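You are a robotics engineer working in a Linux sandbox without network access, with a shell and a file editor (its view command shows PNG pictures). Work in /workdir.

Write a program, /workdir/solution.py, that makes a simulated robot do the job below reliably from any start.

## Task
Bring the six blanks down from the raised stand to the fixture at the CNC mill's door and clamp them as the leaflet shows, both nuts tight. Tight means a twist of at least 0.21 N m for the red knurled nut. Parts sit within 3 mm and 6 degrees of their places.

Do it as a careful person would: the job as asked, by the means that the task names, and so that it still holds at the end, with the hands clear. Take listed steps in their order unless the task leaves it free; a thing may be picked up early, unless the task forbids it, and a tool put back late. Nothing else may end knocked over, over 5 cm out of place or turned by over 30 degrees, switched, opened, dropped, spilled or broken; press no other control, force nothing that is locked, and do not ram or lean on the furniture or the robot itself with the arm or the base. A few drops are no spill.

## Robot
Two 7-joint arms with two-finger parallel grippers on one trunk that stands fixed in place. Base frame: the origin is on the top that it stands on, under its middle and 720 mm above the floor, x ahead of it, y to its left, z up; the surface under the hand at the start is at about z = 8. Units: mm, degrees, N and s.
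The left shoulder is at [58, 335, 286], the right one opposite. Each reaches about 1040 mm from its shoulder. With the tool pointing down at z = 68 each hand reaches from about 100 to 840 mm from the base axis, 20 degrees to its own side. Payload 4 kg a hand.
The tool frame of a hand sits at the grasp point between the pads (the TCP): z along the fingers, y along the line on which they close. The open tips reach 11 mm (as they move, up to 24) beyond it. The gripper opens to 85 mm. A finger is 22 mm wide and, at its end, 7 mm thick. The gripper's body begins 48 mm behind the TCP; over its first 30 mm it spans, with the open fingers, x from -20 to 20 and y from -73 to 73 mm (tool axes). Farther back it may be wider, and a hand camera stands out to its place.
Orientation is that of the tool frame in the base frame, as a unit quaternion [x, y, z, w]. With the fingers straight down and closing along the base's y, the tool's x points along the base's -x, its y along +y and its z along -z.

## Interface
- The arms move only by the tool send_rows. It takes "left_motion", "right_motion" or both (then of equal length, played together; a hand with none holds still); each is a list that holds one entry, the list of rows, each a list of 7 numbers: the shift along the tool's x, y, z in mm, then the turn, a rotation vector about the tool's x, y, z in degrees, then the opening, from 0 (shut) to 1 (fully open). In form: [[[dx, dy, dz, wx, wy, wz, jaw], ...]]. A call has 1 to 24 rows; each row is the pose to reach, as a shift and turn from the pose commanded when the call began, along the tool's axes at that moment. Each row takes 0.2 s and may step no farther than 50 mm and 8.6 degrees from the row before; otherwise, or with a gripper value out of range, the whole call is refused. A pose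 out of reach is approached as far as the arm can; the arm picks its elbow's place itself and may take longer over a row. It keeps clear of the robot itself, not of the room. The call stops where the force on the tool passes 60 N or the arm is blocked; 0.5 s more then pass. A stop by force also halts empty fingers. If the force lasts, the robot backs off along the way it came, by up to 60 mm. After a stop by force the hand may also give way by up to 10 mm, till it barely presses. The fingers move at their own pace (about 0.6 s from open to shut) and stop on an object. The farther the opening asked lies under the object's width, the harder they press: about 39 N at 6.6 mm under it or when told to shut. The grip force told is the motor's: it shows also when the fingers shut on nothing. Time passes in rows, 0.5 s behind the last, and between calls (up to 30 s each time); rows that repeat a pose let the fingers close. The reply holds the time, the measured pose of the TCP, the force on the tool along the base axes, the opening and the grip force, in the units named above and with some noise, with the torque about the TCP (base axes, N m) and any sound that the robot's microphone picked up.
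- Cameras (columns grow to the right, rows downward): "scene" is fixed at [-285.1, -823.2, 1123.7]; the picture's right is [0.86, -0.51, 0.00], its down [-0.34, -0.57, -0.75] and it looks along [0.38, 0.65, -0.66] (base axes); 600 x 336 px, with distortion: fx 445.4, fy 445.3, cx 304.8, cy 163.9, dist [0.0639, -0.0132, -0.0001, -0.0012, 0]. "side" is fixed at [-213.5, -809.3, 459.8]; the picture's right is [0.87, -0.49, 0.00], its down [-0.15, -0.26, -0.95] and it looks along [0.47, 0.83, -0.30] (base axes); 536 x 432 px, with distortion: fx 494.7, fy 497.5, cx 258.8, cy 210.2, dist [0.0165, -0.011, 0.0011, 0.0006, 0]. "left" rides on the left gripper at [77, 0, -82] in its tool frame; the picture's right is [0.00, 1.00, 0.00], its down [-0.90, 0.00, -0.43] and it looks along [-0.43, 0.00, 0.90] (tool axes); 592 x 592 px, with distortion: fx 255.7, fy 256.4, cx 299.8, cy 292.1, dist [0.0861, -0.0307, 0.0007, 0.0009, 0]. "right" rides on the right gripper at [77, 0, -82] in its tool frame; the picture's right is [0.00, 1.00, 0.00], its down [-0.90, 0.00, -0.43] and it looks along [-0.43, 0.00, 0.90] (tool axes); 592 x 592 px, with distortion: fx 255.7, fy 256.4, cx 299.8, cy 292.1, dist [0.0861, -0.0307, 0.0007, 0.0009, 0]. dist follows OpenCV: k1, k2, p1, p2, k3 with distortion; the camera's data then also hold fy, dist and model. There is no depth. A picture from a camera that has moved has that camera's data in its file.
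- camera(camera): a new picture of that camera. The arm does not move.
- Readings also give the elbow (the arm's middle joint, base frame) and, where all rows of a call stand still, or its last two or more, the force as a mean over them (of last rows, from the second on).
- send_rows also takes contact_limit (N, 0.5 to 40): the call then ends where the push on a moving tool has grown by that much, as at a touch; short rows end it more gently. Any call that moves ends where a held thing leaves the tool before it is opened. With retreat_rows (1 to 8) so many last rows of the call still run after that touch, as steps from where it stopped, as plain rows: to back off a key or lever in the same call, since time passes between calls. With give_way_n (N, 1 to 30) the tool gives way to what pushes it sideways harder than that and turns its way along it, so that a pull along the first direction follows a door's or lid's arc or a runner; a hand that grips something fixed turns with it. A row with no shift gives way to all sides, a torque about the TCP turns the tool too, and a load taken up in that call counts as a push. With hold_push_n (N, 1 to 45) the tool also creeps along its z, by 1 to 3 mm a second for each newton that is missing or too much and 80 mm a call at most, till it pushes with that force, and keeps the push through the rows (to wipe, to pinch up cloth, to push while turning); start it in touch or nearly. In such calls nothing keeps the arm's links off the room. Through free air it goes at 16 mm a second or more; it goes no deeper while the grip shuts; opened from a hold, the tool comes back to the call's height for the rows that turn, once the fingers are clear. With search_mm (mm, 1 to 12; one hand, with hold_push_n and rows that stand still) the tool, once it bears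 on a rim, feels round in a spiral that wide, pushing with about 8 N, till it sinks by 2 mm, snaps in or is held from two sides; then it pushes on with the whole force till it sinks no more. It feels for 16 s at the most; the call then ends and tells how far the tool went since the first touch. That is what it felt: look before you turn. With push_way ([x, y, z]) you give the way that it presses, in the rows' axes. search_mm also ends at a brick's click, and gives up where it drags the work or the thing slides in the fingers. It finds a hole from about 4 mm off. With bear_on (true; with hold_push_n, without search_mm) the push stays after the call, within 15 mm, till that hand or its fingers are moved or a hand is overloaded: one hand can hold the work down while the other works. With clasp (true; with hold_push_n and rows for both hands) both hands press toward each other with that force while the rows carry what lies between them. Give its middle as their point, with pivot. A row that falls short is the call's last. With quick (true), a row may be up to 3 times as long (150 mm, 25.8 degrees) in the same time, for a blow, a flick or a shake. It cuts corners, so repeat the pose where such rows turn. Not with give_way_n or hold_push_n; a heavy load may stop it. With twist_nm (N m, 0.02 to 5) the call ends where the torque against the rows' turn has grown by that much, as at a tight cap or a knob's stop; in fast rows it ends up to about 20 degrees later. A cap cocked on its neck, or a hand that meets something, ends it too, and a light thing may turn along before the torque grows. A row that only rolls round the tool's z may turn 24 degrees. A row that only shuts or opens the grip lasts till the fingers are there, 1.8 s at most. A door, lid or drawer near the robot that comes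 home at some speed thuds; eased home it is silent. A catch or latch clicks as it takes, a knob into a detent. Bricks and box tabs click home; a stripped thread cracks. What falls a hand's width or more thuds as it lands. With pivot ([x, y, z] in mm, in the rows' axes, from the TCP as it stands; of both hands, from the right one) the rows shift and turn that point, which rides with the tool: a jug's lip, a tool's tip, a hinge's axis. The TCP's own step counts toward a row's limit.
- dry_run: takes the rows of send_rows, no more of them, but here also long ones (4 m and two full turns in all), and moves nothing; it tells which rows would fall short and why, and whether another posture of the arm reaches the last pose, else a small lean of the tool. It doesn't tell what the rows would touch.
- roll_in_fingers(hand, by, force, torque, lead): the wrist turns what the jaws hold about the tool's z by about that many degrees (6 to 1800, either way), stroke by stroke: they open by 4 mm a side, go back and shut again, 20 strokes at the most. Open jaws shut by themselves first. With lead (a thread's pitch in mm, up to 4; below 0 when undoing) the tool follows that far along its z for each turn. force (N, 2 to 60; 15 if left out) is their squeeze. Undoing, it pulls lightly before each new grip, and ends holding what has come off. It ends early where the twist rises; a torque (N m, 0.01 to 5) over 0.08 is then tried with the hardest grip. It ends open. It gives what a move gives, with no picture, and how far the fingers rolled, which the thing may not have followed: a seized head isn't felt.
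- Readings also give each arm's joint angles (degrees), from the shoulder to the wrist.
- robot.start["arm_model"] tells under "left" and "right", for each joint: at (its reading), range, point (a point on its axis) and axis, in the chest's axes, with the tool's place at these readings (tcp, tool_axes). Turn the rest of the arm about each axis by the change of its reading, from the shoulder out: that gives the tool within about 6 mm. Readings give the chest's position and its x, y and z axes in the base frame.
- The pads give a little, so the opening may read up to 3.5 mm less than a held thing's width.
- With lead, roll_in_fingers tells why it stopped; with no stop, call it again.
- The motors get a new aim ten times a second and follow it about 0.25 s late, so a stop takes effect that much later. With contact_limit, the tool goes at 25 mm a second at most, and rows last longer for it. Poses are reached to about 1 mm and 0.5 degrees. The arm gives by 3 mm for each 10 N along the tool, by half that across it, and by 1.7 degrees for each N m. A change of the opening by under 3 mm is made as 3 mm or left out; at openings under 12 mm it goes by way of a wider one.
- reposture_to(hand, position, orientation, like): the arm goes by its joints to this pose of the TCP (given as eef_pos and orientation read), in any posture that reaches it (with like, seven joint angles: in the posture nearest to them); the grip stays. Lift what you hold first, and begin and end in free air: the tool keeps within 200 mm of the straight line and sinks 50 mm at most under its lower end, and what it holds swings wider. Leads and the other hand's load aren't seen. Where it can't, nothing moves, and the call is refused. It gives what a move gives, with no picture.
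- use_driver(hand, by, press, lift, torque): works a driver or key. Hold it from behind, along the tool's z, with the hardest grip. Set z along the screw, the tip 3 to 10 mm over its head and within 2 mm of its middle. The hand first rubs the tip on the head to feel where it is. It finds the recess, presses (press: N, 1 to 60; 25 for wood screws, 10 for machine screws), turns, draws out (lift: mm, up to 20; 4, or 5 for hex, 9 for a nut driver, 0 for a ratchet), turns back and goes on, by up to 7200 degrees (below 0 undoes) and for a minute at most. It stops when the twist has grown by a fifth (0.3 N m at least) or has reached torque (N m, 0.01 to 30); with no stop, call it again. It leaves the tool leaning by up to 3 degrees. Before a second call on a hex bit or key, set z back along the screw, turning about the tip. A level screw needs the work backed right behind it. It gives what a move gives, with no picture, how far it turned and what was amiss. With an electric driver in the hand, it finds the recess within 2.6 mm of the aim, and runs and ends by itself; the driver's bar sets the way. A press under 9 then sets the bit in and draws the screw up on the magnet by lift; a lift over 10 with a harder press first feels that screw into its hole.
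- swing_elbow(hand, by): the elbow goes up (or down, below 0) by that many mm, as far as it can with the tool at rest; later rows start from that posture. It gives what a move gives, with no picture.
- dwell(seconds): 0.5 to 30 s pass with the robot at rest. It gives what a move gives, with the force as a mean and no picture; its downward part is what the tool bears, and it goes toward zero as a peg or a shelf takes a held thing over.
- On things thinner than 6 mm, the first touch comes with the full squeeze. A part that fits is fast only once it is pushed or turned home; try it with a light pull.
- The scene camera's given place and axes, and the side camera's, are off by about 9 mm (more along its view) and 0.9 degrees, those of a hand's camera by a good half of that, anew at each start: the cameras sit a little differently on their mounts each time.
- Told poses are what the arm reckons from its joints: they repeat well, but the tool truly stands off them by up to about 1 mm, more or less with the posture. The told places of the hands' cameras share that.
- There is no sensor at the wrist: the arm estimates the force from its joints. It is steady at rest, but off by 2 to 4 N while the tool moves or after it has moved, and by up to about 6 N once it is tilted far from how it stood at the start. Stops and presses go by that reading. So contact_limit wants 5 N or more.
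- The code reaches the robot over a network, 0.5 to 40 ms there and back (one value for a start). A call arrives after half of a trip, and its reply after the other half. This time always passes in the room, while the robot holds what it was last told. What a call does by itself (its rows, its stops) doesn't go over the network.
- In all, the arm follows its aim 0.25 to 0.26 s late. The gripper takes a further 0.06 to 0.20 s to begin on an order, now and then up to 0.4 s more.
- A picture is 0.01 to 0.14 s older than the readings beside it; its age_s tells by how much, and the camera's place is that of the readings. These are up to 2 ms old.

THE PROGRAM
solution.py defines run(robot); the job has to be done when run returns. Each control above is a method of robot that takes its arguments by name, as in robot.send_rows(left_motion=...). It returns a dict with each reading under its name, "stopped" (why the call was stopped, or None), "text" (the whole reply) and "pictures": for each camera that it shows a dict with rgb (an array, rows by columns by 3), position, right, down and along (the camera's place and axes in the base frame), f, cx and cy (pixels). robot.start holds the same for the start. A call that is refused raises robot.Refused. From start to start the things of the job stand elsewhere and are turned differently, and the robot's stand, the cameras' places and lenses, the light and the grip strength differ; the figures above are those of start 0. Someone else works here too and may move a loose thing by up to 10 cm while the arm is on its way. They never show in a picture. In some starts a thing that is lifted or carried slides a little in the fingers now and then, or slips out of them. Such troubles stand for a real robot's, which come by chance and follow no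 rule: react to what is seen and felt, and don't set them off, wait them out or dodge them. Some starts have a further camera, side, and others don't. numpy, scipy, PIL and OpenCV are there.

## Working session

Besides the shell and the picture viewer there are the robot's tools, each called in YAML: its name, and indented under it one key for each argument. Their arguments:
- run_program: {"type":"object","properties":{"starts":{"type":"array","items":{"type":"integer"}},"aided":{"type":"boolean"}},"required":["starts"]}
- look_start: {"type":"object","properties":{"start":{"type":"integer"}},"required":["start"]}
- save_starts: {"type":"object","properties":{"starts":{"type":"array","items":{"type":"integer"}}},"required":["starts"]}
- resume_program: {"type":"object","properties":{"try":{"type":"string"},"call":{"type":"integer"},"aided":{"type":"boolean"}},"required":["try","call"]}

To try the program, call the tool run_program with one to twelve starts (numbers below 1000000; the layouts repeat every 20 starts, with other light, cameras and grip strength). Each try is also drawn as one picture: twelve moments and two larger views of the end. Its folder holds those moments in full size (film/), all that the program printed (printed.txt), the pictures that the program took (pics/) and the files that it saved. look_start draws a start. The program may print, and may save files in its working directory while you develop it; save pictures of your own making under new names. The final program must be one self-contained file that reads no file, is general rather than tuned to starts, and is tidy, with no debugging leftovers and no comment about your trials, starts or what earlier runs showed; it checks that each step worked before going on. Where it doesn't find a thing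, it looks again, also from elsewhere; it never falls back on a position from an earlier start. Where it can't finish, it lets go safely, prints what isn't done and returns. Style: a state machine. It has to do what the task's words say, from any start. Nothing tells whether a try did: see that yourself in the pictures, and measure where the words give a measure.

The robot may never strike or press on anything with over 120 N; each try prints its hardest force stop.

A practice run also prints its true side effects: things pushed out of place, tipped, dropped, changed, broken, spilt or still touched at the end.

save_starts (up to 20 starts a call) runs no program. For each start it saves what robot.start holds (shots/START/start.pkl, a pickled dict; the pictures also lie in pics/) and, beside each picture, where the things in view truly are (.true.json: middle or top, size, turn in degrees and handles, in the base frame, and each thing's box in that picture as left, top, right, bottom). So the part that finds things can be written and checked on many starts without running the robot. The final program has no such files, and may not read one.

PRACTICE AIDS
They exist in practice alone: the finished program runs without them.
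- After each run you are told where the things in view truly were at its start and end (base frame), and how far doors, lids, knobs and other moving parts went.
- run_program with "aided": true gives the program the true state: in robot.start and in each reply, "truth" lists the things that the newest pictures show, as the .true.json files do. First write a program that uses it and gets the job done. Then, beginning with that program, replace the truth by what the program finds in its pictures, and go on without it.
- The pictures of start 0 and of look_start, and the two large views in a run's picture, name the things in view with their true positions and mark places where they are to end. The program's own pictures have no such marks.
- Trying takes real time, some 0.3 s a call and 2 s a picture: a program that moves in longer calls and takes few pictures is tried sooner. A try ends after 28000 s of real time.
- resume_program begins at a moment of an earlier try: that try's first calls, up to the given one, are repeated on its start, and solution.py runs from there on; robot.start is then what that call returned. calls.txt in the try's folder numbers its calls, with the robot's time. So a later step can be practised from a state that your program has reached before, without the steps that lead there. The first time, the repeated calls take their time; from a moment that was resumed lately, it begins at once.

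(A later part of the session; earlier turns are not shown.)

```bash
cd /workdir; cat src/e_job.py
```

```text
# ---------------------------------------------------------------------------------------------
# The job
# ---------------------------------------------------------------------------------------------

PARKING = {"left": (100, 820, 290, 150, 0), "right": (280, -240, 300, -60, 0)}
# Hand poses to look from, in the fixture's frame.
CALIBRATION_VIEWS = {
    "left": [(27, 250, 300, 0, 0), (7, 230, 250, -90, -15), (27, 180, 230, -170, 0),
             (7, 130, 200, 110, 20), (15, 30, 190, 65, 25)],
    "right": [(20, -200, 280, 0, 0), (25, -130, 200, -50, 10), (5, -60, 190, -95, 25),
              (10, -150, 220, -165, 5)]}
SEARCH_VIEWS = {
    "left": [(20, 260, 250, 110, 20), (30, 30, 240, 80, 20), (-110, 200, 250, 170, 0),
             (60, 150, 240, 160, 10), (0, 430, 250, 130, 15), (0, 300, 250, -60, 0)],
    "right": [(0, -270, 230, -90, 20), (20, -90, 230, -90, 20), (-90, -200, 230, -50, 10),
              (20, -460, 250, -30, 0), (70, -220, 230, -160, 10), (-30, -380, 250, -170, 0)]}
CHECK_VIEWS = {"left": [(15, 60, 200, 80, 25), (30, 0, 220, 70, 20)],
               "right": [(5, -50, 200, -95, 25), (25, -110, 210, -50, 10)]}

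YAWS = np.arange(0.0, 360.0, 5.0)
LEANS = np.arange(-45.0, 66.0, 5.0)
BEST_GRIP_ANGLE = 24      # between hand and part: the camera then sees the held part well
HOVER = 60.0
PITCH = 1.25
THREAD_LENGTH = 7.3       # from the thread's start down to the nut's seat
TIGHT = 0.21
TORQUE_DOUBT = 0.2        # how far the arm's torque estimate may wander during a stroke
PATIENCE = 14             # setbacks at one seat before the job is given up


@dataclass(eq=False)
class Place:
    """Where a part is to be put, in the fixture's frame."""
    name: str
    kind: Kind
    centre: np.ndarray
    entry: float = 0.0     # the part meets its pocket or stud this far above
    hover: float = HOVER
    tilt: float = 0.0
    filled: bool = False
    done: bool = False     # filled, checked and, for a nut, tight


def leaflet_order():
    blanks = [Place(f"{kind.name} {number + 1}", kind, np.array([*stud + offset, PLATE_TOP + 22]), SPIGOT, 92)
              for kind, stud in STUDS.items() for number, offset in enumerate(AROUND_STUD)]
    return blanks + [Place(f"{kind.name} over the {metal.name}s", kind, np.array([*stud, height]),
                           STUD_TOP - kind.foot - height, STUD_TOP + 24 - kind.foot - height)
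                     for kind, height in ((CLAMP, 108.0), (NUT, 128.0 + THREAD_LENGTH))
                     for metal, stud in STUDS.items()]


def spare_places(kind, tilt):
    """Places on the bench, between the arms, where a part can be put down for a new grip."""
    spots = sorted(itertools.product((-60, 0, 60), (-400, -330, -260, -200)),
                   key=lambda spot: np.hypot(spot[0], spot[1] + 270))
    return [Place("the bench", kind, np.array([*spot, kind.rest_height(tilt)]), tilt=tilt) for spot in spots]


@dataclass
class Plan:
    cost: float
    arm: Arm
    part: Part
    picks: np.ndarray      # hand poses, the best first
    place: Place


class State(Enum):
    LOCATE = auto()        # find the fixture roughly
    CALIBRATE = auto()     # calibrate both hand cameras on it, and take stock
    CHOOSE = auto()        # next place of the leaflet, and a part and an arm for it
    SEARCH = auto()
    APPROACH = auto()
    GRIP = auto()
    CARRY = auto()
    LOWER = auto()
    START_THREAD = auto()
    RUN_DOWN = auto()
    TIGHTEN = auto()
    RELEASE = auto()
    CHECK = auto()
    RECOVER = auto()
    FINISH = auto()
    END = auto()


class Job:
    """The state machine. Each state is the method of the same name and returns the next state."""

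    def __init__(self, robot):
        self.troubles = (Setback, robot.Refused)
        self.arms = [Arm(robot, "left"), Arm(robot, "right")]
        self.cell = None
        self.seats = leaflet_order()
        self.loose = []            # parts seen outside their seats, the surest first
        self.dropped = set()       # kinds of which one may lie on its side
        self.viewpoints = None     # those left in the running search
        self.plan = None
        self.pick = None           # the hand pose of the next grip
        self.tried = []            # picks set out for since the last seat was done
        self.setbacks = 0          # since the last seat was done

    def run(self):
        state = State.LOCATE
        while state is not State.END:
            try:
                state = getattr(self, state.name.lower())()
            except self.troubles as setback:
                print(f"{state.name}: {setback}")
                self.setbacks += 1
                state = State.RECOVER if self.setbacks < PATIENCE + 4 else State.FINISH

    # What is known -----------------------------------------------------------------------------

    @property
    def seat(self):
        return next((seat for seat in self.seats if not seat.done), None)

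    def wanted(self, kind):
        return sum(seat.kind is kind and not seat.filled for seat in self.seats)

    def at_hand(self, kind):
        return [part for part in self.loose if part.kind is kind][:self.wanted(kind)]

    def seated(self, seat):
        """The part in a seat, as it stands when all is done."""
        run_down = THREAD_LENGTH if seat.kind is NUT else 0
        return Part(seat.kind, self.arm.fixture.out(seat.centre - run_down * UP), UP)

    def all_seated(self):
        return [self.seated(seat) for seat in self.seats if seat.filled]

    def notice(self, view, middle, reach):
        """Brings the list of loose parts up to date from a picture; returns those that it shows."""
        seats = np.array([self.arm.fixture.out(seat.centre + seat.kind.foot * UP) for seat in self.seats])
        spots = self.cell.spots(view.eye.origin, middle, reach)
        found = [part for part in find_parts(view, spots, seats, self.dropped)
                 if all(part.is_apart(other) for other in self.all_seated())]
        for part in found:
            for old in [old for old in self.loose if not old.is_apart(part)]:
                self.loose.remove(old)
                if old.kind is part.kind:
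                    part.match = max(part.match, old.match)
        self.loose = sorted(self.loose + found, key=lambda part: -part.match)
        self.loose = [part for part in self.loose if part.match > 0.7 or part in self.at_hand(part.kind)]
        return found

    def lose(self, kind):
        """Such a part may now be anywhere and lie any way, so the next search starts afresh."""
        self.dropped.add(kind)
        self.viewpoints = None

    # Getting about -----------------------------------------------------------------------------

    def reach(self, arm, opening, without=None):
        """For work close to the parts, with the other arm out of the way."""
        parts = [part for part in self.loose if part is not without] + self.all_seated()
        return Reach(arm.shoulder, self.cell.solids(rods_of(parts)), opening)

    def travel(self, goals, above=0.0, opening=None):
        """Takes the hand above the first of the poses that it can get to, and returns that pose."""
        arm = self.arm
        rods = rods_of(self.loose + self.all_seated())
        rods += [rod for other in self.arms if other is not arm for rod in other.rods()]
        solids = self.cell.solids(rods, TALLEST_PART)
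        reach = Reach(arm.shoulder, solids, max(arm.width, opening or 0), arm.load)
        for goal in unwound(arm.shoulder, goals[:10]):
            route = reach.route(arm.pose, raised(goal, above), seed=self.setbacks)
            if route is not None and arm.can_follow([*route, goal]):
                arm.move(*route, opening=opening)
                arm.keep_elbow_up()
                return goal
        raise Setback(f"no clear way for the {arm.side} hand")

    def park(self, arm):
        if not arm.parked:
            self.arm = arm
            self.travel(PARKING[arm.side] + np.outer((0, -40, 40), (0, 0, 0, 1, 0)))
            arm.parked = True

    def use(self, arm):
        for other in self.arms:
            if other is not arm:
                self.park(other)
        self.arm = arm

    def look_from(self, wish):
        """A picture from about this hand pose."""
        changes = np.array(list(itertools.product((0, -30, 30), (0, -40, 40), (0, 40), (0, -15, 15), (0, -8, 8))))
        cost = self.reach(self.arm, FULL_OPENING).strain(wish + changes) + 0.2 * (changes != 0).sum(1)
        self.travel(ranked(wish + changes, cost), opening=FULL_OPENING)
        return self.arm.look()

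    def in_base_frame(self, poses):
        """Hand poses that are given in the fixture's frame."""
        poses, fixture = np.array(poses, float), self.cell.fixture
        return np.column_stack([fixture.out(poses[:, :3]), poses[:, 3:] + (heading_of(fixture.axes[:, 0]), 0)])

    # Planning a transfer -----------------------------------------------------------------------

    def pickings(self, arm, part):
        """Hand poses that take hold of a part, the hand's angle to the part in each, and their costs."""
        yaws = YAWS[::2] if part.is_upright else heading_of(part.axis) + np.array([0, 180, -12, 12, 168, 192])
        grid = np.array(list(itertools.product([0], [0], (0, 5, 10), yaws, LEANS)))
        grid = grid[grid[:, 2] <= (0 if part.is_upright else 10)]
        poses = unwound(arm.shoulder, grid + (*part.centre, 0, 0))
        askew = np.abs(direction(poses[:, 3] + 90, 90.0) @ part.axis)
        costs = self.reach(arm, part.kind.opening).strain(poses, (0, HOVER / 2, HOVER)) + grid[:, 2] / 4 + 5 * askew
        angles = wrap(poses[:, 4] - slope(part.axis, poses[:, 3]))
        able = np.isfinite(costs)
        return poses[able], angles[able], costs[able]

    def placings(self, arm, place, leans, part=None):
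        """Hand poses that put a part in a place, and their costs."""
        centre = arm.fixture.out(place.centre)
        poses = unwound(arm.shoulder, [(*centre, yaw, lean) for lean in leans for yaw in YAWS])
        costs = self.reach(arm, place.kind.let_go, part).strain(poses, (0, place.hover / 2, place.hover))
        if place.kind is NUT and place in self.seats:
            costs += 4 * np.exp(-turning_room(poses, costs) / 60)
        return poses, costs

    def plan_transfer(self, parts, places):
        """The easiest way to bring one of the parts to the first of the places that allows one."""
        options = [(arm, part, *self.pickings(arm, part)) for arm in self.arms for part in parts]
        for place in places:
            plans = []
            for arm, part, picks, angles, pick_costs in options:
                leans = 5 * np.round(wrap(angles + place.tilt) / 5)
                if not np.isin(leans, LEANS).any():
                    continue
                puts, put_costs = self.placings(arm, place, np.intersect1d(leans, LEANS), part)
                onward = put_costs + np.abs(picks[:, 3, None] - puts[:, 3]) / 150
                costs = pick_costs + np.where(leans[:, None] == puts[:, 4], onward, np.inf).min(1)
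                costs += np.abs(angles - BEST_GRIP_ANGLE) / 12 + np.abs(picks[:, 3] - arm.pose[3]) / 200
                for pick in self.tried:
                    costs += 1.5 * np.exp(-np.linalg.norm((picks - pick) * POSE_SCALE, axis=1) / 150)
                plans.append(Plan(costs.min() + 0.2 * (arm is not self.arm), arm, part, ranked(picks, costs), place))
            plans = [plan for plan in plans if np.isfinite(plan.cost)]
            if plans:
                return min(plans, key=lambda plan: plan.cost)
        return None

    def free_places(self, kind, tilts, part=None):
        places = []
        for tilt in tilts:
            places += [place for place in spare_places(kind, tilt)
                       if all(other.distance(self.cell.fixture.out(place.centre)) > 75
                              for other in self.loose if other is not part)][:3]
        return places

    # Turning a nut -----------------------------------------------------------------------------

    def best_stroke(self):
        """The first pose and the angle of a long, easy clockwise stroke round the seat's stud."""
        centre = self.seated(self.seat).centre
        poses = [(*centre, yaw, lean) for lean in (0, 10, 15, 20, 25, 30) for yaw in YAWS]
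        poses = unwound(self.arm.shoulder, poses)
        costs = self.reach(self.arm, NUT.opening).strain(poses)
        room = turning_room(poses, np.where(costs < costs.min() + 0.5, costs, np.inf))
        best = np.argmax(room * np.where(poses[:, 4] == 0, 1.8, 1))
        if room[best] < 20:
            raise Setback("no room to turn the nut")
        angle = min(room[best], 150)
        return turned(poses[best], (room[best] - angle) / 2), angle

    def twist(self, start, angle, torque, pace):
        """One stroke at the nut: open, go back, grip, turn. True if it ended at that torque."""
        arm = self.arm
        poses = np.concatenate([[arm.pose], in_steps([arm.pose, start], 10, 8), [start] * 3])
        arm.play(poses, [NUT.let_go + 3] * (len(poses) - 1) + [0], keep_aim=True)
        if not arm.grips(NUT):
            self.seat.filled = False
            self.lose(NUT)
            raise Setback("the nut is not on its stud")
        return "torque" in (arm.move(turned(start, angle), turn=pace, keep_aim=True, twist_nm=torque) or "")

    # The states --------------------------------------------------------------------------------

    def locate(self):
        for attempt, arm in itertools.product(range(3), self.arms):
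            if attempt:
                arm.move(arm.pose + (min(200 - arm.pose[0], 0), 0, 0, 0, 0))
                arm.move(turned(arm.pose, 70))
            rough = spot_fixture(arm.look())
            if rough is not None:
                self.cell = Cell(Frame.level(*rough[:2], 0, rough[3]), [each.shoulder for each in self.arms])
                return State.CALIBRATE
        print("The fixture is not in sight.")
        return State.FINISH

    def calibrate(self):
        views = []
        for arm in self.arms:
            self.use(arm)
            wishes = raised(self.in_base_frame(CALIBRATION_VIEWS[arm.side]), 15.0 * (self.setbacks % 4))
            own = [self.look_from(wish) for wish in wishes]
            arm.mount, arm.fixture = calibrate_camera(own)
            views += own
        self.cell = Cell(self.arms[0].fixture, [arm.shoulder for arm in self.arms])
        self.cell.surfaces.append(spot_stand(views, self.cell.fixture))
        for view in sorted(views, key=lambda view: -view.eye.origin[2]):
            self.notice(view, view.eye.origin, 0.7 * view.eye.origin[2])
        self.use(self.arms[0])
        return State.CHOOSE

    def choose(self):
        seat = self.seat
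        if seat is None or self.setbacks >= PATIENCE:
            return State.FINISH
        parts = self.at_hand(seat.kind)
        for part in parts:
            if part.kind is NUT and not part.is_apart(self.seated(seat)):
                self.loose.remove(part)
                seat.filled = True
        if seat.filled:
            return State.RUN_DOWN if seat.kind is NUT else State.CHECK
        if len(parts) < self.wanted(seat.kind) and self.viewpoints != []:
            return State.SEARCH
        astray = [part for part in parts if not part.is_upright or self.cell.ground(part.middle) == PLATE_TOP]
        for group in [[part] for part in astray] + [parts] + [[part] for part in parts if part not in astray]:
            places = [seat]
            if len(group) == 1:
                lying = seat.kind.lying_tilt
                tilts = (0, lying, -lying) if tilt_of(group[0].axis) > 125 else (0,)
                places += self.free_places(seat.kind, tilts, group[0])
            self.plan = self.plan_transfer(group, places)
            if self.plan:
                return State.APPROACH
        self.loose = [part for part in self.loose if part not in parts]
        self.lose(seat.kind)
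        self.setbacks += 3
        raise Setback(f"no {seat.kind.name} is in sight and in reach")

    def search(self):
        if self.viewpoints is None:
            self.viewpoints = sorted(
                ((arm, wish) for arm in self.arms for wish in self.in_base_frame(SEARCH_VIEWS[arm.side])),
                key=lambda view: (view[0] is not self.arm, np.linalg.norm((view[1] - self.arm.pose)[:3])))
        arm, wish = self.viewpoints.pop(0)
        self.use(arm)
        view = self.look_from(wish)
        self.notice(view, view.eye.origin, 330)
        return State.CHOOSE

    def approach(self):
        plan, kind = self.plan, self.plan.part.kind
        self.tried.append(plan.picks[0])
        self.use(plan.arm)
        pick = self.travel(plan.picks, HOVER, kind.opening)
        self.loose.remove(plan.part)
        for part in self.notice(self.arm.look(), pick, 130):
            shift = part.centre - plan.part.centre
            if part.kind is kind and np.linalg.norm(shift) < 15 and part.axis @ plan.part.axis > 0.99:
                plan.part, self.pick = part, pick + (*shift, 0, 0)
                if np.isfinite(self.reach(self.arm, kind.opening).strain(self.pick[None], (0, 20))[0]):
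                    return State.GRIP
        raise Setback(f"the {kind.name} is not as it was last seen")

    def grip(self):
        arm, part = self.arm, self.plan.part
        self.loose = [other for other in self.loose if other is not part]
        arm.move(raised(self.pick, 45))
        if arm.creep(self.pick, shift=5) > 3:
            raise Setback("the fingers met something")
        arm.set_opening(0)
        if not arm.grips(part.kind):
            raise Setback(f"the fingers did not shut on the {part.kind.name}")
        arm.load = part.seen_from(arm.tool)
        arm.load.centre[1] = 0
        arm.move(raised(self.pick, HOVER), shift=15)
        return State.CARRY

    def carry(self):
        arm, place = self.arm, self.plan.place
        poses, costs = self.placings(arm, place, [wrap(arm.load.grip_angle + place.tilt)])
        self.travel(ranked(poses, costs + np.abs(poses[:, 3] - arm.pose[3]) / 150), place.hover)
        return State.LOWER

    def lower(self):
        arm, place = self.arm, self.plan.place
        arm.load = find_held(arm.look(), arm.load)
        yaw, lean = arm.pose[3], wrap(arm.load.grip_angle + place.tilt)
        if abs(lean - arm.pose[4]) > 6:
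            raise Setback(f"the {place.kind.name} has turned in the fingers")
        pinch = arm.fixture.out(place.centre) + attitude(yaw, lean) @ (PINCH * UP - arm.load.centre)
        target = np.array([*pinch, yaw, lean])
        arm.move(raised(target, place.entry + 12), shift=20)
        arm.move(raised(target, place.entry + 6))
        arm.creep(raised(target, -2), shift=3 if place.entry > 5 else 1.5)
        slack = np.clip(place.entry / 3, 1.6, 6)
        if place.entry and arm.pose[2] > target[2] + slack:
            arm.feel_for_hole()
            arm.creep(raised(arm.pose, min(target[2] - 2 - arm.pose[2], -0.5)), shift=3)
            if arm.pose[2] > target[2] + 7:
                raise Setback(f"the {place.kind.name} does not go home")
        return State.START_THREAD if place is self.seat and place.kind is NUT else State.RELEASE

    def start_thread(self):
        arm = self.arm
        poses = np.array([turned(arm.pose, angle) for angle in YAWS[::-1]])
        room = turning_room(poses, self.reach(arm, NUT.let_go).strain(poses))[-1]
        arm.move(turned(arm.pose, np.clip(room - 5, 0, 90)))
        before = arm.pose[2]
        arm.move(raised(arm.pose, 4.5))
        if arm.pose[2] > before + 2.5:
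            raise Setback("the nut has not caught the thread")
        arm.move(raised(arm.pose, -3))
        arm.load, self.seat.filled = None, True
        arm.set_opening(NUT.let_go + 3)
        arm.move(raised(arm.pose, 25))
        return State.RUN_DOWN

    def run_down(self):
        arm = self.arm
        self.pick, angle = self.best_stroke()
        self.travel([self.pick], 35, NUT.let_go + 3)
        if arm.creep(self.pick, shift=5) > 3:
            raise Setback("the fingers met something")
        to_turn, stops = 360 * (THREAD_LENGTH / PITCH + 1), 0
        while to_turn > 0 and stops < 2:
            stops = stops + 1 if self.twist(self.pick, angle, 0.3, pace=8) else 0
            to_turn -= self.pick[3] - arm.pose[3]
        return State.TIGHTEN

    def tighten(self):
        """Tight is what stops three slow strokes in a row. A weak grip gets a smaller margin."""
        felt = 0
        for attempt in range(14):
            torque = TIGHT + TORQUE_DOUBT / (1 if attempt < 6 else 2)
            felt = felt + 1 if self.twist(turned(self.pick, 7 * (attempt % 4)), 35, torque, pace=2.5) else 0
            if felt == 3:
                self.plan.place = self.seat
                return State.RELEASE
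        raise Setback("the nut does not come tight")

    def release(self):
        arm, place = self.arm, self.plan.place
        arm.load, place.filled = None, True
        arm.set_opening(place.kind.let_go)
        arm.move(raised(arm.pose, HOVER), shift=15)
        arm.set_opening(place.kind.opening)
        if place is self.seat:
            return State.CHECK
        self.lose(place.kind)
        self.notice(arm.look(), arm.pose, 100)
        return State.CHOOSE

    def check(self):
        """Looks at the part just put in and, after the last of its shape, at all of them."""
        arm, seat = self.arm, self.seat
        alike = [other for other in self.seats if other.kind.drums == seat.kind.drums]
        unseen = alike if all(other.filled for other in alike) else [seat]
        drawn_back = raised(arm.pose, 20) + (*80 * direction(arm.pose[3], 90.0), 0, 0)
        views = [arm.look()]
        for wish in [drawn_back, *self.in_base_frame(CHECK_VIEWS[arm.side])]:
            views.append(self.look_from(wish))
            unseen = [other for other in unseen if not is_there(views, self.seated(other))]
            if not unseen:
                seat.done, self.setbacks, self.viewpoints, self.tried = True, 0, None, []
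                self.dropped = {part.kind for part in self.loose if not part.is_upright}
                return State.CHOOSE
        for other in unseen:
            other.filled = other.done = False
            self.lose(other.kind)
        raise Setback("not seen in place: " + "; ".join(other.name for other in unseen))

    def recover(self):
        arm = self.arm
        if self.cell is None or self.cell.surfaces == SURFACES:
            return State.CALIBRATE if self.cell else State.LOCATE
        if arm.load and not arm.grips(arm.load.kind):
            self.lose(arm.load.kind)
            arm.load = None
        if not arm.load and arm.opening == 0:
            arm.set_opening(min(max(self.seat.kind.let_go, arm.width + 5), FULL_OPENING))
        lift = (115 if arm.load else 90) - (arm.pose[2] - self.cell.ground(arm.pose[:3]))
        if lift > 5:
            arm.move(raised(arm.pose, lift), shift=15)
        if not arm.load:
            arm.set_opening(FULL_OPENING)
            self.notice(arm.look(), arm.pose, 150)
            return State.CHOOSE
        if self.setbacks % 3 == 0 or self.setbacks >= PATIENCE:
            places = self.free_places(arm.load.kind, (0,)) or [self.plan.place]
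            self.plan.place = places[self.setbacks // 3 % len(places)]
        return State.CARRY

    def finish(self):
        for arm in sorted(self.arms, key=lambda arm: arm is not self.arm) if self.cell else []:
            with suppress(*self.troubles):
                if arm.load:
                    arm.creep(raised(arm.pose, -arm.pose[2]))
            with suppress(*self.troubles):
                arm.load = None
                if arm.opening == 0:
                    arm.set_opening(min(arm.width + 8, FULL_OPENING))
                    arm.move(raised(arm.pose, HOVER), shift=15)
                self.park(arm)
        missing = "; ".join(seat.name for seat in self.seats if not seat.done)
        print(f"Not done: {missing}." if missing else "The fixture is loaded and both nuts are tight.")
        return State.END


def run(robot):
    Job(robot).run()
```

```bash
cd /workdir; cat src/b_vision.py
```

```text
# ---------------------------------------------------------------------------------------------
# Vision
# ---------------------------------------------------------------------------------------------


class View:
    """One hand-camera picture. `mount` is that camera's error on its mount (shift, turn)."""

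    def __init__(self, picture, tool, opening, mount):
        self.rgb = np.asarray(picture["rgb"], np.float32)
        axes = np.column_stack([picture["right"], picture["down"], picture["along"]])
        self.told = Frame(np.array(picture["position"], float), Rotation.from_matrix(axes).as_matrix())
        self.focal = np.array([picture["f"], picture.get("fy", picture["f"])])
        self.centre = np.array([picture["cx"], picture["cy"]])
        self.dist = np.array(picture.get("dist", np.zeros(5)), float)
        self.size = np.array(self.rgb.shape[1::-1])
        self.tool, self.opening = tool, opening
        self.tone = cv2.GaussianBlur(16 * np.sqrt(self.rgb + 8), (0, 0), 0.7)
        self.remount(mount)

    def remount(self, mount):
        turn = Rotation.from_rotvec(mount[3:], degrees=True).as_matrix()
        self.eye = Frame(self.told.out(mount[:3]), self.told.axes @ turn)

    def project(self, points):
        local = self.eye.into(points)
        x, y = np.moveaxis(local[..., :2] / np.maximum(local[..., 2:], 1.0), -1, 0)
        k1, k2, p1, p2, k3 = self.dist
        x, y = np.clip(x, -3, 3), np.clip(y, -3, 3)
        r2 = np.minimum(x * x + y * y, 3.0)
        gain = 1 + r2 * (k1 + r2 * (k2 + r2 * k3))
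        bent = np.stack([x * gain + 2 * p1 * x * y + p2 * (r2 + 2 * x * x),
                         y * gain + p1 * (r2 + 2 * y * y) + 2 * p2 * x * y], -1)
        return bent * self.focal + self.centre

    def at(self, image, pixels):
        """Nearest-pixel values; the picture's border stands for all that lies outside it."""
        column, row = np.moveaxis(np.clip(np.rint(pixels), 0, self.size - 1).astype(int), -1, 0)
        return image[row, column]

    @cached_property
    def open_area(self):
        """True where the picture shows the room and not the hand's own gripper."""
        area = np.zeros(self.rgb.shape[:2], np.uint8)
        area[3:-3, 3:-3] = 1
        tip, inner, outer, crank = finger_joints(self.opening)
        links = [(12, [tip + (-1, 1), tip + (9, 1), inner + (14, 8), inner + (-9, 0)]),
                 (20, [inner + (-6, 6), inner + (8, 6), (22, -77), (5, -77)]),
                 (14, [inner + (0, 12), outer + (8, 6), crank + (9, 0), (25, -77)]),
                 (22, [(0, -47), (20, -47), (40, -77), (0, -77)])]
        for side, (half, outline) in itertools.product((-1, 1), links):
            corners = [(x, side * y, z) for x in (-half, half) for y, z in outline]
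            hull = cv2.convexHull(np.rint(self.project(self.tool.out(corners))).astype(np.int32))
            cv2.fillConvexPoly(area, hull, 0)
        return area.astype(bool)

    @cached_property
    def grain(self):
        """Each pixel's edge direction as a doubled angle (complex), near 1 long on a clear edge."""
        rise = (cv2.Sobel(self.tone, cv2.CV_32F, 1, 0) + 1j * cv2.Sobel(self.tone, cv2.CV_32F, 0, 1)) / 8
        power = (np.abs(rise) ** 2).mean(-1)
        floor = 1.0 + 4 * np.median(power)
        return gaussian_filter((rise ** 2).mean(-1) / (power + floor), 0.8).astype(np.complex64)

    def agreement(self, pixels, normals):
        """Near 1 where a clear edge runs across the normal, near -1 where it runs along it."""
        return (self.at(self.grain, pixels) * (normals @ (1, -1j)) ** 2).real

    @cached_property
    def busy(self):
        """True where edges of several directions lie near, as they do on every part."""
        return uniform_filter(np.abs(self.grain), 41) - np.abs(uniform_filter(self.grain, 41)) > 0.02

    @cached_property
    def colours(self):
        """How far each pixel has each named colour, from 0 to 1."""
        smooth = cv2.GaussianBlur(self.rgb, (0, 0), 0.8)
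        neutral = np.median(smooth[self.open_area], axis=0)
        r, g, b = np.moveaxis(smooth + 4, -1, 0)
        top = np.maximum(np.maximum(r, g), b)
        shares = {"red": np.clip(((r - g) / top - 1.5 * np.abs(g - b) / top - 0.08) * 8, 0, 1),
                  "yellow": np.clip(((np.minimum(r, g) - b) / top - 0.06) * 10, 0, 1),
                  "blue": np.clip(((b - g) / top - 0.12) * 12, 0, 1)}
        tinted = np.clip(sum(shares.values()), 0, 1)
        shares["black"] = np.clip((0.8 - g / neutral[1]) * 5, 0, 1) * (1 - tinted)
        shares["grey"] = np.clip((g / neutral[1] - 0.35) * 6, 0, 1) * (1 - tinted)
        return shares

    def from_above(self, image, corner, size, height):
        """The image as a 1 mm map of a level plane: rows along y, columns along x."""
        y, x = np.mgrid[:size[1], :size[0]]
        pixels = self.project(np.stack([x + corner[0], y + corner[1], np.full(x.shape, height)], -1))
        flat = cv2.remap(image, pixels.astype(np.float32), None, cv2.INTER_LINEAR,
                         borderMode=cv2.BORDER_REPLICATE)
        return flat, self.at(self.open_area, pixels)

    def nearest_edges(self, pixels, normals, reach, rising=False):
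        """Offset along each normal to the best edge within reach, and that edge's weight."""
        steps = np.arange(-reach - 1.0, reach + 1.01, 0.5)
        spots = pixels[:, None] + steps[:, None] * normals[:, None]
        profile = np.stack([map_coordinates(self.tone[..., c], [spots[..., 1], spots[..., 0]],
                                            order=1, mode="nearest") for c in range(3)], -1)
        slope = profile[:, 2:] - profile[:, :-2]
        strength = slope.mean(-1) if rising else np.sqrt((slope ** 2).mean(-1))
        before, here, after = strength[:, :-2], strength[:, 1:-1], strength[:, 2:]
        steps = steps[2:-2]
        merit = np.where((here >= before) & (here > after), here, 0) * np.exp(-(steps / reach) ** 2)
        best = np.arange(len(pixels)), merit.argmax(1)
        bend = np.minimum(before[best] - 2 * here[best] + after[best], -1e-6)
        offset = steps[best[1]] + np.clip(0.25 * (before[best] - after[best]) / bend, -0.3, 0.3)
        found = np.maximum(merit[best], 0)
        return offset, found ** 2 / (found ** 2 + 9)


def pocket_centres(fixture):
    return fixture.out(np.column_stack([POCKETS, np.full(len(POCKETS), PLATE_TOP)]))


def spot_fixture(view):
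    """Rough (x, y, z, yaw) of the fixture from the pattern of its pockets, or None."""
    corner = view.eye.origin[:2] - 550
    flat, seen = view.from_above(view.tone.mean(-1), corner, (1100, 1100), PLATE_TOP)
    flat = cv2.GaussianBlur(flat, (0, 0), 1.0)
    slopes = [cv2.Sobel(flat, cv2.CV_32F, 1, 0) / 8, cv2.Sobel(flat, cv2.CV_32F, 0, 1) / 8]
    scale = seen / (np.hypot(*slopes) + 1.5)
    y, x = np.mgrid[-18:19, -18:19]
    radius = np.maximum(np.hypot(x, y), 1)
    ring = np.exp(-0.5 * ((radius - RIM_RADIUS) / 0.9) ** 2)
    roundness = sum(cv2.filter2D(slope * scale, -1, ring * outward / radius / ring.sum())
                    for slope, outward in zip(slopes, (x, y)))
    rows, columns = np.nonzero((roundness == maximum_filter(roundness, 21)) & (roundness > 0.25))
    strongest = np.argsort(-roundness[rows, columns])[:16]
    peaks = (columns + corner[0] + 1j * (rows + corner[1]))[strongest]
    pattern = POCKETS @ (1, 1j)
    best, most = None, 4.0
    for a, b in itertools.permutations(peaks, 2):
        for i, j in itertools.combinations(pattern, 2):
            factor = (b - a) / (j - i)
            if 0.85 < abs(factor) < 1.18:
                misses = np.abs((a + factor * (pattern - i))[:, None] - peaks).min(1)
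                matched = np.maximum(1 - (misses / 7) ** 2, 0).sum()
                if matched > most:
                    best, most = (a - factor * i, factor), matched
    if best is None:
        return None
    middle, factor = best
    top = view.eye.origin + (np.array([middle.real, middle.imag, PLATE_TOP]) - view.eye.origin) / abs(factor)
    return np.array([*(top - PLATE_TOP * UP), np.degrees(np.angle(factor))])


def measure_rim(view, centre):
    """The pixel at which the middle of the pocket near `centre` shows, or None."""
    outward = direction(np.arange(0, 360, 7.5), 90.0)
    centre, radius = centre.copy(), RIM_RADIUS
    for reach in (4, 3, 2, 2):
        rim = centre + radius * outward
        pixels = view.project(rim)
        normals = unit(view.project(rim + 0.1 * np.cross(outward, UP)) - pixels) @ [[0, -1], [1, 0]]
        offset, weight = view.nearest_edges(pixels, normals, reach, rising=True)
        weight *= view.at(view.open_area, pixels)
        effect = np.column_stack([((view.project(rim + step) - pixels) * normals).sum(1)
                                  for step in ((1, 0, 0), (0, 1, 0), outward)])
        change, miss = robust_solve(effect, offset, weight, np.zeros(3), np.array([5, 5, 0.5]))
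        centre[:2] += change[:2]
        radius += change[2]
    if np.mean((weight > 0.3) & (np.abs(miss) < 0.7)) < 0.65 or abs(radius - RIM_RADIUS) > 1.2:
        return None
    return view.project(centre)


def robust_solve(effect, offset, weight, drift, spread):
    """The step that explains the edge offsets, heeding outliers little. `drift` is how far the
    unknowns already are from their prior, and `spread` how far they may be."""
    trust = weight
    for tolerance in (2.0, 1.0, 0.7, 0.7, 0.7):
        normal = effect.T @ (effect * trust[:, None]) + np.diag(spread ** -2.0)
        change = np.linalg.solve(normal, effect.T @ (trust * offset) - drift / spread ** 2)
        miss = offset - effect @ change
        trust = weight / (1 + (miss / tolerance) ** 2)
    return change, miss


def calibrate_camera(views):
    """Solves for a camera's mount error and the fixture's frame together, and remounts the views."""
    def misses(unknown):
        centres = pocket_centres(Frame.level(*unknown[6:]))
        for view in views:
            view.remount(unknown[:6])
        rows = [view.project(centres[number]) - pixel for view, number, pixel in sightings]
        return np.concatenate(rows + [unknown[:6] / (8, 8, 20, 0.8, 0.8, 0.8), unknown[8:9] / 0.5])

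    guesses = [spot_fixture(view) for view in views]
    for _ in range(2):
        sightings = [(view, number, measure_rim(view, centre))
                     for view, guess in zip(views, guesses) if guess is not None
                     for number, centre in enumerate(pocket_centres(Frame.level(*guess)))]
        sightings = [sighting for sighting in sightings if sighting[2] is not None]
        if len(sightings) < 6:
            raise Setback("too few of the fixture's pockets show")
        guess = guesses[views.index(sightings[-1][0])]
        solution = least_squares(misses, np.concatenate([np.zeros(6), guess]), loss="soft_l1").x
        miss = np.abs(misses(solution)[:-7]).mean()
        guesses = [solution[6:]] * len(views)
    if miss > 0.6 or len({view for view, *_ in sightings}) < 3:
        raise Setback("the pictures of the fixture do not agree")
    return solution[:6], Frame.level(*solution[6:])


def spot_stand(views, fixture):
    """The box, in the fixture's frame, that the blue stand fills."""
    corner = fixture.origin[:2] - 600
    maps = [view.from_above(view.colours["blue"], corner, (1200, 1200), STAND_TOP) for view in views]
    blue = sum(flat * seen for flat, seen in maps) / (sum(seen * 1.0 for _, seen in maps) + 0.5)
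    count, labels = cv2.connectedComponents((blue > 0.65).astype(np.uint8))
    areas = np.bincount(labels.ravel())[1:]
    if count < 2 or areas.max() < 4000:
        raise Setback("the stand is not in sight")
    rows, columns = np.nonzero(labels == 1 + areas.argmax())
    top = fixture.into(np.column_stack([columns + corner[0], rows + corner[1], 0 * rows]))
    return (*top.min(0)[:2], 0), (*top.max(0)[:2], STAND_TOP)


def outline(kind, centres, axes, eye, count):
    """Points and tangents along the edges of parts at the given poses, and which of them the part
    itself leaves in sight of the eye. Arrays are (poses, points, ...)."""
    centres, axes = centres[:, None], axes[:, None]
    eye_height = ((eye - centres) * axes).sum(-1)
    aside = eye - centres - eye_height[..., None] * axes
    eye_range = np.maximum(np.linalg.norm(aside, axis=-1), 1e-6)
    basis = np.concatenate([unit(aside), np.cross(axes, unit(aside)), axes], 1)

    circles = [(r, h) for r, *ends in kind.drums for h in ends]
    circles += [(kind.bore, h) for h in (kind.foot, kind.head) if kind.bore]
    radii, heights, angles, straight = [], [], [], []
    for r, h in circles:
        if not any(wider > r > kind.bore and h in ends for wider, *ends in kind.drums):
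            for angle in np.linspace(0, 2 * np.pi, max(8, int(count * r / 15)), endpoint=False):
                radii.append(r), heights.append(h), straight.append(False)
                angles.append(np.full_like(eye_range, angle))
    for (r, low, high), side in itertools.product(kind.drums, (-1, 1)):
        for h in np.linspace(low, high, int((high - low) * count / 120) + 2)[1:-1]:
            radii.append(r), heights.append(h), straight.append(True)
            angles.append(side * np.arccos(np.minimum(r / eye_range, 1)))
    radii, straight, angles = np.array(radii), np.array(straight), np.concatenate(angles, 1)
    x, y, z = radii * np.cos(angles), radii * np.sin(angles), np.broadcast_to(heights, angles.shape)

    visible = ~straight | (eye_range > radii + 0.2 * np.abs(eye_height))
    dx, dy, dz = eye_range - x, -y, eye_height - z + 1e-6
    closest = -(x * dx + y * dy) / (dx * dx + dy * dy + 1e-9)
    for r, low, high in kind.drums:
        first, last = np.sort([(low + 0.05 - z) / dz, (high - 0.05 - z) / dz], axis=0)
        along = np.clip(closest, np.maximum(first, 0), last)
        visible &= (last <= 0) | (np.hypot(x + along * dx, y + along * dy) > r - 0.05)
    tangents = np.where(straight[:, None], UP, np.stack([-np.sin(angles), np.cos(angles), 0 * x], -1))
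    return centres + np.stack([x, y, z], -1) @ basis, tangents @ basis, visible


def traced(view, kind, centres, axes, count):
    """The outline in the picture: points, pixels, pixel normals, visibility."""
    points, tangents, visible = outline(kind, centres, axes, view.eye.origin, count)
    pixels = view.project(points)
    normals = unit(view.project(points + 0.1 * tangents) - pixels) @ [[0, -1], [1, 0]]
    return points, pixels, normals, visible


def fit(view, guess, spread):
    """Moves a part's outline onto the picture's edges. `spread` is how far off the guess may be:
    along x, y and z, and in tilt. The outline may also swell a little, as chamfers blur it."""
    part = Part(guess.kind, guess.centre, guess.axis)
    hinge = direction(heading_of(part.axis) + 90.0, 90.0)
    hinges = np.array([hinge, np.cross(part.axis, hinge)])
    spread, drift = np.array([*spread, spread[-1], 0.4]), np.zeros(6)
    for reach in (5, 3, 2, 2):
        *trace, visible = traced(view, part.kind, part.centre[None], part.axis[None], 48)
        seen = visible & view.at(view.open_area, trace[1])
        if seen.sum() < 0.3 * visible.sum():
            return Part(guess.kind, guess.centre, guess.axis)
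        points, pixels, normals = (values[seen] for values in trace)
        levers = points - part.centre
        steps = [*np.eye(3), *np.cross(np.radians(hinges)[:, None], levers),
                 unit(levers - np.outer(levers @ part.axis, part.axis))]
        effect = np.column_stack([((view.project(points + step) - pixels) * normals).sum(1)
                                  for step in steps])
        offset, weight = view.nearest_edges(pixels, normals, reach)
        change, miss = robust_solve(effect, offset, weight, drift, spread)
        drift[:5] += change[:5]
        part.centre = guess.centre + drift[:3]
        part.axis = Rotation.from_rotvec(change[3:5] @ hinges, degrees=True).apply(part.axis)
        part.match = np.mean((weight > 0.15) & (np.abs(miss) < 1) & (view.agreement(pixels, normals) > 0.1))
    return part


def colour_share(view, part, colour):
    """How much of the part's silhouette has a colour."""
    mask = np.zeros(view.rgb.shape[:2], np.uint8)
    turn = Rotation.align_vectors(part.axis, UP)[0]
    ring = turn.apply(direction(np.arange(0, 360, 20), 90.0))
    for r, *ends in part.kind.drums:
        pixels = view.project((part.station(np.array(ends))[:, None] + (r - 1.5) * ring).reshape(-1, 3))
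        cv2.fillConvexPoly(mask, cv2.convexHull(np.rint(pixels).astype(np.int32)), 1)
    inside = (mask > 0) & view.open_area
    return view.colours[colour][inside].mean() if inside.any() else 0.0


def edge_scores(view, pixels, normals, visible):
    """How well each outline runs along the picture's edges, up to 1."""
    seen = visible & view.at(view.open_area, pixels)
    return (view.agreement(pixels, normals) * seen).sum(-1) / np.maximum(seen.sum(-1), 0.7 * visible.sum(-1))


def propose(view, kind, spots, axes):
    """The likeliest poses of such parts, given the spots they may rest on and their possible axes."""
    middle = (kind.foot + kind.head) / 2
    offsets = np.outer(kind.rest_height(tilt_of(axes)), UP) - middle * axes * (1, 1, 0)
    pixels = view.project(spots + (offsets + middle * axes).mean(0))
    tinted = uniform_filter(view.colours[kind.colour], 9) > 0.25
    likely = view.at(view.open_area & view.busy & tinted, pixels)
    spots, pixels = spots[likely], pixels[likely]
    tiles = np.unique(spots // 24, axis=0, return_inverse=True)[1].ravel()
    guesses = []
    for tile in range(len(set(tiles))):
        members = np.flatnonzero(tiles == tile)
        _, drawn, normals, visible = traced(view, kind, spots[members].mean(0) + offsets, axes, 20)
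        score = edge_scores(view, drawn + (pixels[members] - pixels[members].mean(0))[:, None, None], normals, visible)
        spot, pose = np.unravel_index(score.argmax(), score.shape)
        if score.max() > 0.35:
            guesses.append(Part(kind, spots[members[spot]] + offsets[pose], axes[pose], score[spot, pose]))
    return distinct(guesses, view)[:8]


def distinct(parts, view):
    """The best matched of the parts that claim the same room or the same piece of the picture."""
    def sight(part):
        return unit(part.middle - view.eye.origin)

    kept = []
    for part in sorted(parts, key=lambda part: -part.match):
        if all(part.is_apart(other) and np.linalg.norm(sight(part) - sight(other))
               * part.distance(view.eye.origin) > 16 for other in kept):
            kept.append(part)
    return kept


def find_parts(view, spots, seats, dropped):
    """The parts that stand on the spots or seats. Those of the dropped kinds may also lie there."""
    holes = spots[spots[:, 2] >= PLATE_TOP] - SPIGOT * UP
    found = []
    for kind in KINDS:
        hunts = [(seats if kind.bore else holes, UP[None], (5, 5, 0.1, 0.05), 0),
                 (spots, UP[None], (5, 5, 0.1, 0.05), 0 if kind.bore else 0.05)]
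        if kind in dropped:
            axes = direction(np.arange(0, 360, 15)[:, None], np.array(kind.rests[:-1])).reshape(-1, 3)
            hunts += [(spots, axes, (5, 5, 3, 8), 0.06), (spots, -UP[None], (5, 5, 0.1, 0.05), 0.03)]
        for places, axes, spread, doubt in hunts:
            for guess in propose(view, kind, places, axes):
                part = fit(view, guess, spread)
                part.match -= doubt
                if not kind.bore:
                    part.kind = BRASS if colour_share(view, part, "yellow") > 0.15 else STEEL
                if part.match > 0.52 and colour_share(view, part, kind.colour) > 0.6:
                    found.append(part)
    return distinct(found, view)


def find_held(view, load):
    """Where the part sits in the fingers now, in the tool frame. It may have slid or swung."""
    shifts = np.arange(-12, 12.1, 1.5)
    grid = np.array(list(itertools.product(shifts, [0], shifts, np.arange(-32, 33, 8))))
    centres = view.tool.out(load.centre + grid[:, :3])
    axes = Rotation.from_euler("y", grid[:, 3:], degrees=True).apply(load.axis) @ view.tool.axes.T
    scores = edge_scores(view, *traced(view, load.kind, centres, axes, 30)[1:])
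    oddness = np.linalg.norm(grid / (1, 1, 1, 2), axis=1)
    kept, moved = (fit(view, Part(load.kind, centres[i], axes[i]), (1.5, 1.5, 1.5, 0.4)).seen_from(view.tool)
                   for i in (oddness.argmin(), (scores - oddness / 150).argmax()))
    best = moved if moved.match > kept.match + 0.08 else kept
    return best if best.match > 0.4 and best.distance(load.centre) > 1.2 else load


def is_there(views, expected):
    """Whether pictures from at least two sides show the part where it is expected."""
    weight, pull = np.zeros((3, 3)), np.zeros(3)
    for view in views:
        part = fit(view, expected, (3, 3, 1, 1))
        if part.match > 0.45 and tilt_of(part.axis) < 5:
            sight = unit(part.centre - view.eye.origin)
            across = np.eye(3) - np.outer(sight, sight)
            weight += across
            pull += across @ (part.centre - expected.centre)
    if np.linalg.eigvalsh(weight)[0] < 0.025:
        return False
    off = np.linalg.solve(weight, pull)
    return np.hypot(*off[:2]) < 3 and abs(off[2]) < 5
```

```bash
cd /workdir; cat dev/k1.py dev/lg.py dev/mock.py; ls runs | tail -20; ls runs/010_start23; head -5 runs/010_start23/calls.txt
```

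```text
from sol import *
import pickle,re,glob
np.set_printoptions(suppress=True,precision=2,linewidth=200)
d=pickle.load(open('../shots/3/start.pkl','rb'))
for s in ('left','right'):
    m=d['arm_model'][s]; print(s,np.array(m['at']),np.array(m['range']).tolist()); print(np.c_[m['point'],m['axis']])
def angles(shoulder,poses):
    axes = attitude(poses[..., 3], poses[..., 4])
    elbow,wrist,_=posture(shoulder,poses)
    h=heading_of(wrist-shoulder); o=direction(h,90.)
    q2=np.degrees(np.arctan2((elbow-shoulder)@o,(elbow-shoulder)[2])); q24=np.degrees(np.arctan2((wrist-elbow)@o,(wrist-elbow)[2]))
    R=Rotation.from_euler('ZY',[h,q24],degrees=True).inv()*Rotation.from_matrix(axes)
    return np.array([h,q2,0,q24-q2,*R.as_euler('ZYZ',degrees=True)])
n={'l':0,'r':0}
for f in glob.glob('../runs/010_start2[145]/printed.txt'):
  for l in open(f):
    m=re.match(r'  [\d.]+ ([lr]) \[(.*?)\].* q\[(.*?)\] el(\d+)',l)
    if m and int(m[4])<4 and 'twist' not in l and n[m[1]]<40:
        n[m[1]]+=1
        if n[m[1]]%8==0: print(m[1],m[3],angles(np.array([60,330 if m[1]=='l' else -330,286]),np.array(m[2].split(),float)).round())
from sol import *
import pickle, glob, time
np.set_printoptions(suppress=True,precision=2,linewidth=200)
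KIND={'steel':(STEEL,11),'brass':(BRASS,11),'bell ':(CLAMP,15),'red k':(NUT,5),'knurl':(NUT,5)}
def load(run):
    d=glob.glob(f'../runs/{run}*')[0]
    L=pickle.load(open(d+'/log.pkl','rb'))
    F=sorted((f for f in glob.glob(d+'/pics/*.png') if not f.split('/')[-1].startswith('000')),key=lambda f:int(f.split('/')[-1].split('_')[0]))
    for e,f in zip(L,F): e['file']=f
    cal={}
    for e in L:
        if 'cal' in e: cal[e['side']]=e['cal']
    for e in L: e['C']=cal.get(e['side'])
    return L
def view(e,mount=None):
    p=dict(e['pic']); p['rgb']=cv2.imread(e['file'])[...,::-1]
    return View(p,Frame(*e['tool']),e['width'],e['C'][0] if mount is None else mount)
def tparts(e):
    out=[]
    for t in e['truth'] or []:
        if t['name'][:5] in KIND:
            k,h=KIND[t['name'][:5]]; p=Part(k,np.array(t['centre'])+h*UP,UP); p.t=t; out.append(p)
    return out
def P(t): return Part(KIND[t[0][:5]][0],*t[1:])
def crop(v,parts,half=None,gamma=None,size=400):
    p=parts[0]
    pts,px,nr,vis=traced(v,p.kind,p.centre[None],p.axis[None],60)
    m=px[0].mean(0); half=half or np.abs(px[0]-m).max()*1.3; sc=size/2/half
    M=np.array([[sc,0,size/2-sc*m[0]],[0,sc,size/2-sc*m[1]]])
    im=cv2.warpAffine(np.clip(v.rgb,0,255).astype(np.uint8)[...,::-1].copy(),M,(size,size),flags=cv2.INTER_CUBIC)
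    if p.kind is CLAMP or gamma: im=(255*(im/255.)**(gamma or 0.55)).astype(np.uint8)
    for p,col in zip(parts,[(0,255,0),(0,0,255),(255,0,0)]):
        if getattr(p,'hide',0): continue
        pts,px,nr,vis=traced(v,p.kind,p.centre[None],p.axis[None],40)
        for q,o in zip(px[0][vis[0]],v.at(v.open_area,px[0][vis[0]])):
            q=M@[*q,1]
            if o: cv2.circle(im,(int(round(q[0])),int(round(q[1]))),1,col,-1)
    return im
def sheet(ims,f,cols=4):
    while len(ims)%cols: ims=ims+[ims[0]*0]
    cv2.imwrite(f,np.vstack([np.hstack(ims[i:i+cols]) for i in range(0,len(ims),cols)]))
def near(e,c): return min(tparts(e),key=lambda p:p.distance(c))
from t6 import *
import sys, types, io, contextlib
class Mock:
    class Refused(Exception): pass
    def __init__(s,st,edit=None):
        s.start=load(st); s.cell,s.parts=world(st)
        if edit: edit(s)
        s.tool={k:Frame(np.array(s.start[k+'_eef_pos']),Rotation.from_quat(s.start[k+'_orientation']).as_matrix()) for k in SH}
        s.w={k:85. for k in SH}; s.held={k:None for k in SH}; s.t=0; s.calls=0; s.turn={}; s.pics=0; s.minplay=99
    def pose(s,k):
        a=s.tool[k]; yaw=heading_of(a.axes[:,1])-90; return np.array([*a.out(16*UP),yaw,slope(-a.axes[:,2],yaw)])
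    def reply(s,stop=None):
        r={'stopped':stop,'text':''}
        for k in SH: r.update({k+'_eef_pos':s.tool[k].origin,k+'_orientation':Rotation.from_matrix(s.tool[k].axes).as_quat(),k+'_width':s.w[k],k+'_elbow':posture(SH[k],s.pose(k))[0],k+'_ft_force':np.zeros(3)})
        return r
    def dry_run(s,**k): return {'text':'ok'}
    def dwell(s,seconds): s.t+=seconds; return s.reply()
    def send_rows(s,**kw):
        k='left' if 'left_motion' in kw else 'right'; rows=np.array(kw[k+'_motion'][0]); f=s.tool[k]; s.calls+=1; s.t+=.5
        assert len(rows)<=24
        for r in rows:
            s.t+=.2
            n=Frame(f.out(r[:3]),f.axes@Rotation.from_rotvec(r[3:6],degrees=True).as_matrix()); o=s.tool[k]
            d=Rotation.from_matrix(o.axes.T@n.axes).as_rotvec(degrees=True)
            assert np.linalg.norm(n.origin-o.origin)<50 and (np.linalg.norm(d)<8.6 or (np.linalg.norm(d[:2])<.05 and abs(d[2])<24)),(d,n.origin-o.origin)
            assert 0<=r[6]<=1
            if s.held[k] and s.turn.get(s.held[k][0],0)>20 and r[6]==0 and n.origin[2]>o.origin[2]+.5: n=o
            s.tool[k]=n
            if r[6]>0: s.held[k]=None; s.w[k]=r[6]*85
            elif not s.held[k]:
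                p=min(s.parts,key=lambda p:p.distance(n.out(16*UP))); s.w[k]=0
                if p.distance(n.out(16*UP))<14: s.held[k]=(p,p.seen_from(n)); s.w[k]=p.kind.width
            if s.held[k]:
                p,l=s.held[k]; p.centre=n.out(l.centre); p.axis=n.axes@l.axis
                if p.kind is NUT and 115<p.centre[2]<138 and s.cell.ground(p.centre)==67:
                    s.turn[p]=s.turn.get(p,0)+np.linalg.norm(d)
                    if s.turn[p]>2200 and 'twist_nm' in kw: return s.reply('the torque grew')
        return s.reply()
def play(st,edit=None,verbose=True):
    m=Mock(st,edit)
    def look(a): m.pics+=1; return types.SimpleNamespace(eye=Frame(a.tool.out([77,0,-82]),np.eye(3)),tool=a.tool)
    sol.Arm.look=look
    sol.spot_fixture=lambda v:np.array([*m.cell.fixture.origin,0])
    sol.calibrate_camera=lambda v:(np.zeros(6),m.cell.fixture)
    sol.spot_stand=lambda *a:m.cell.surfaces[-1]
    sol.find_parts=lambda v,spots,*a:[Part(p.kind,p.centre.copy(),p.axis.copy(),1) for p in m.parts if len(spots) and np.linalg.norm(spots[:,:2]-p.centre[:2],axis=1).min()<5]
    sol.find_held=lambda v,l:l
    sol.is_there=lambda v,e:True
    J=Job(m); log=[]
    for name in ('grip','lower','tighten','search'):
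        def w(f=getattr(J,name),name=name):
            p=J.arm.pose
            log.append(f"{name[0]}{J.arm.side[0].upper()}({p[0]:.0f},{p[1]:.0f} y{wrap(p[3]):.0f} l{p[4]:.0f})" if name!='tighten' else 'stroke%s/%d'%(J.best_stroke()[0][3:],J.best_stroke()[1])); return f()
        setattr(J,name,w)
    t=time.time(); o=io.StringIO()
    with contextlib.redirect_stdout(o): J.run()
    msg=[l for l in o.getvalue().split('\n') if l and not l.startswith('pull')]
    if verbose: print(st,len(m.parts),f'cpu {time.time()-t:.0f} sim {m.t:.0f} calls {m.calls} pics {m.pics}',msg,'\n    ',' '.join(log))
    return J,m,msg,log
if __name__=='__main__':
    for st in sys.argv[1:]: play(int(st))
003_start6
004_start16
005_start16
006_start16
007_start16
008_start16
009_start20
009_start26
010_start21
010_start22
010_start23
010_start24
010_start25
010_start27
010_start28
010_start29
010_start30
010_start31
010_start32
010_start33
calls.txt
film
film.png
log.pkl
pics
printed.txt
solution.py
1 0.1 s camera
2 0.5 s dry_run
3 3.0 s send_rows
4 3.1 s dry_run
5 5.4 s send_rows
```

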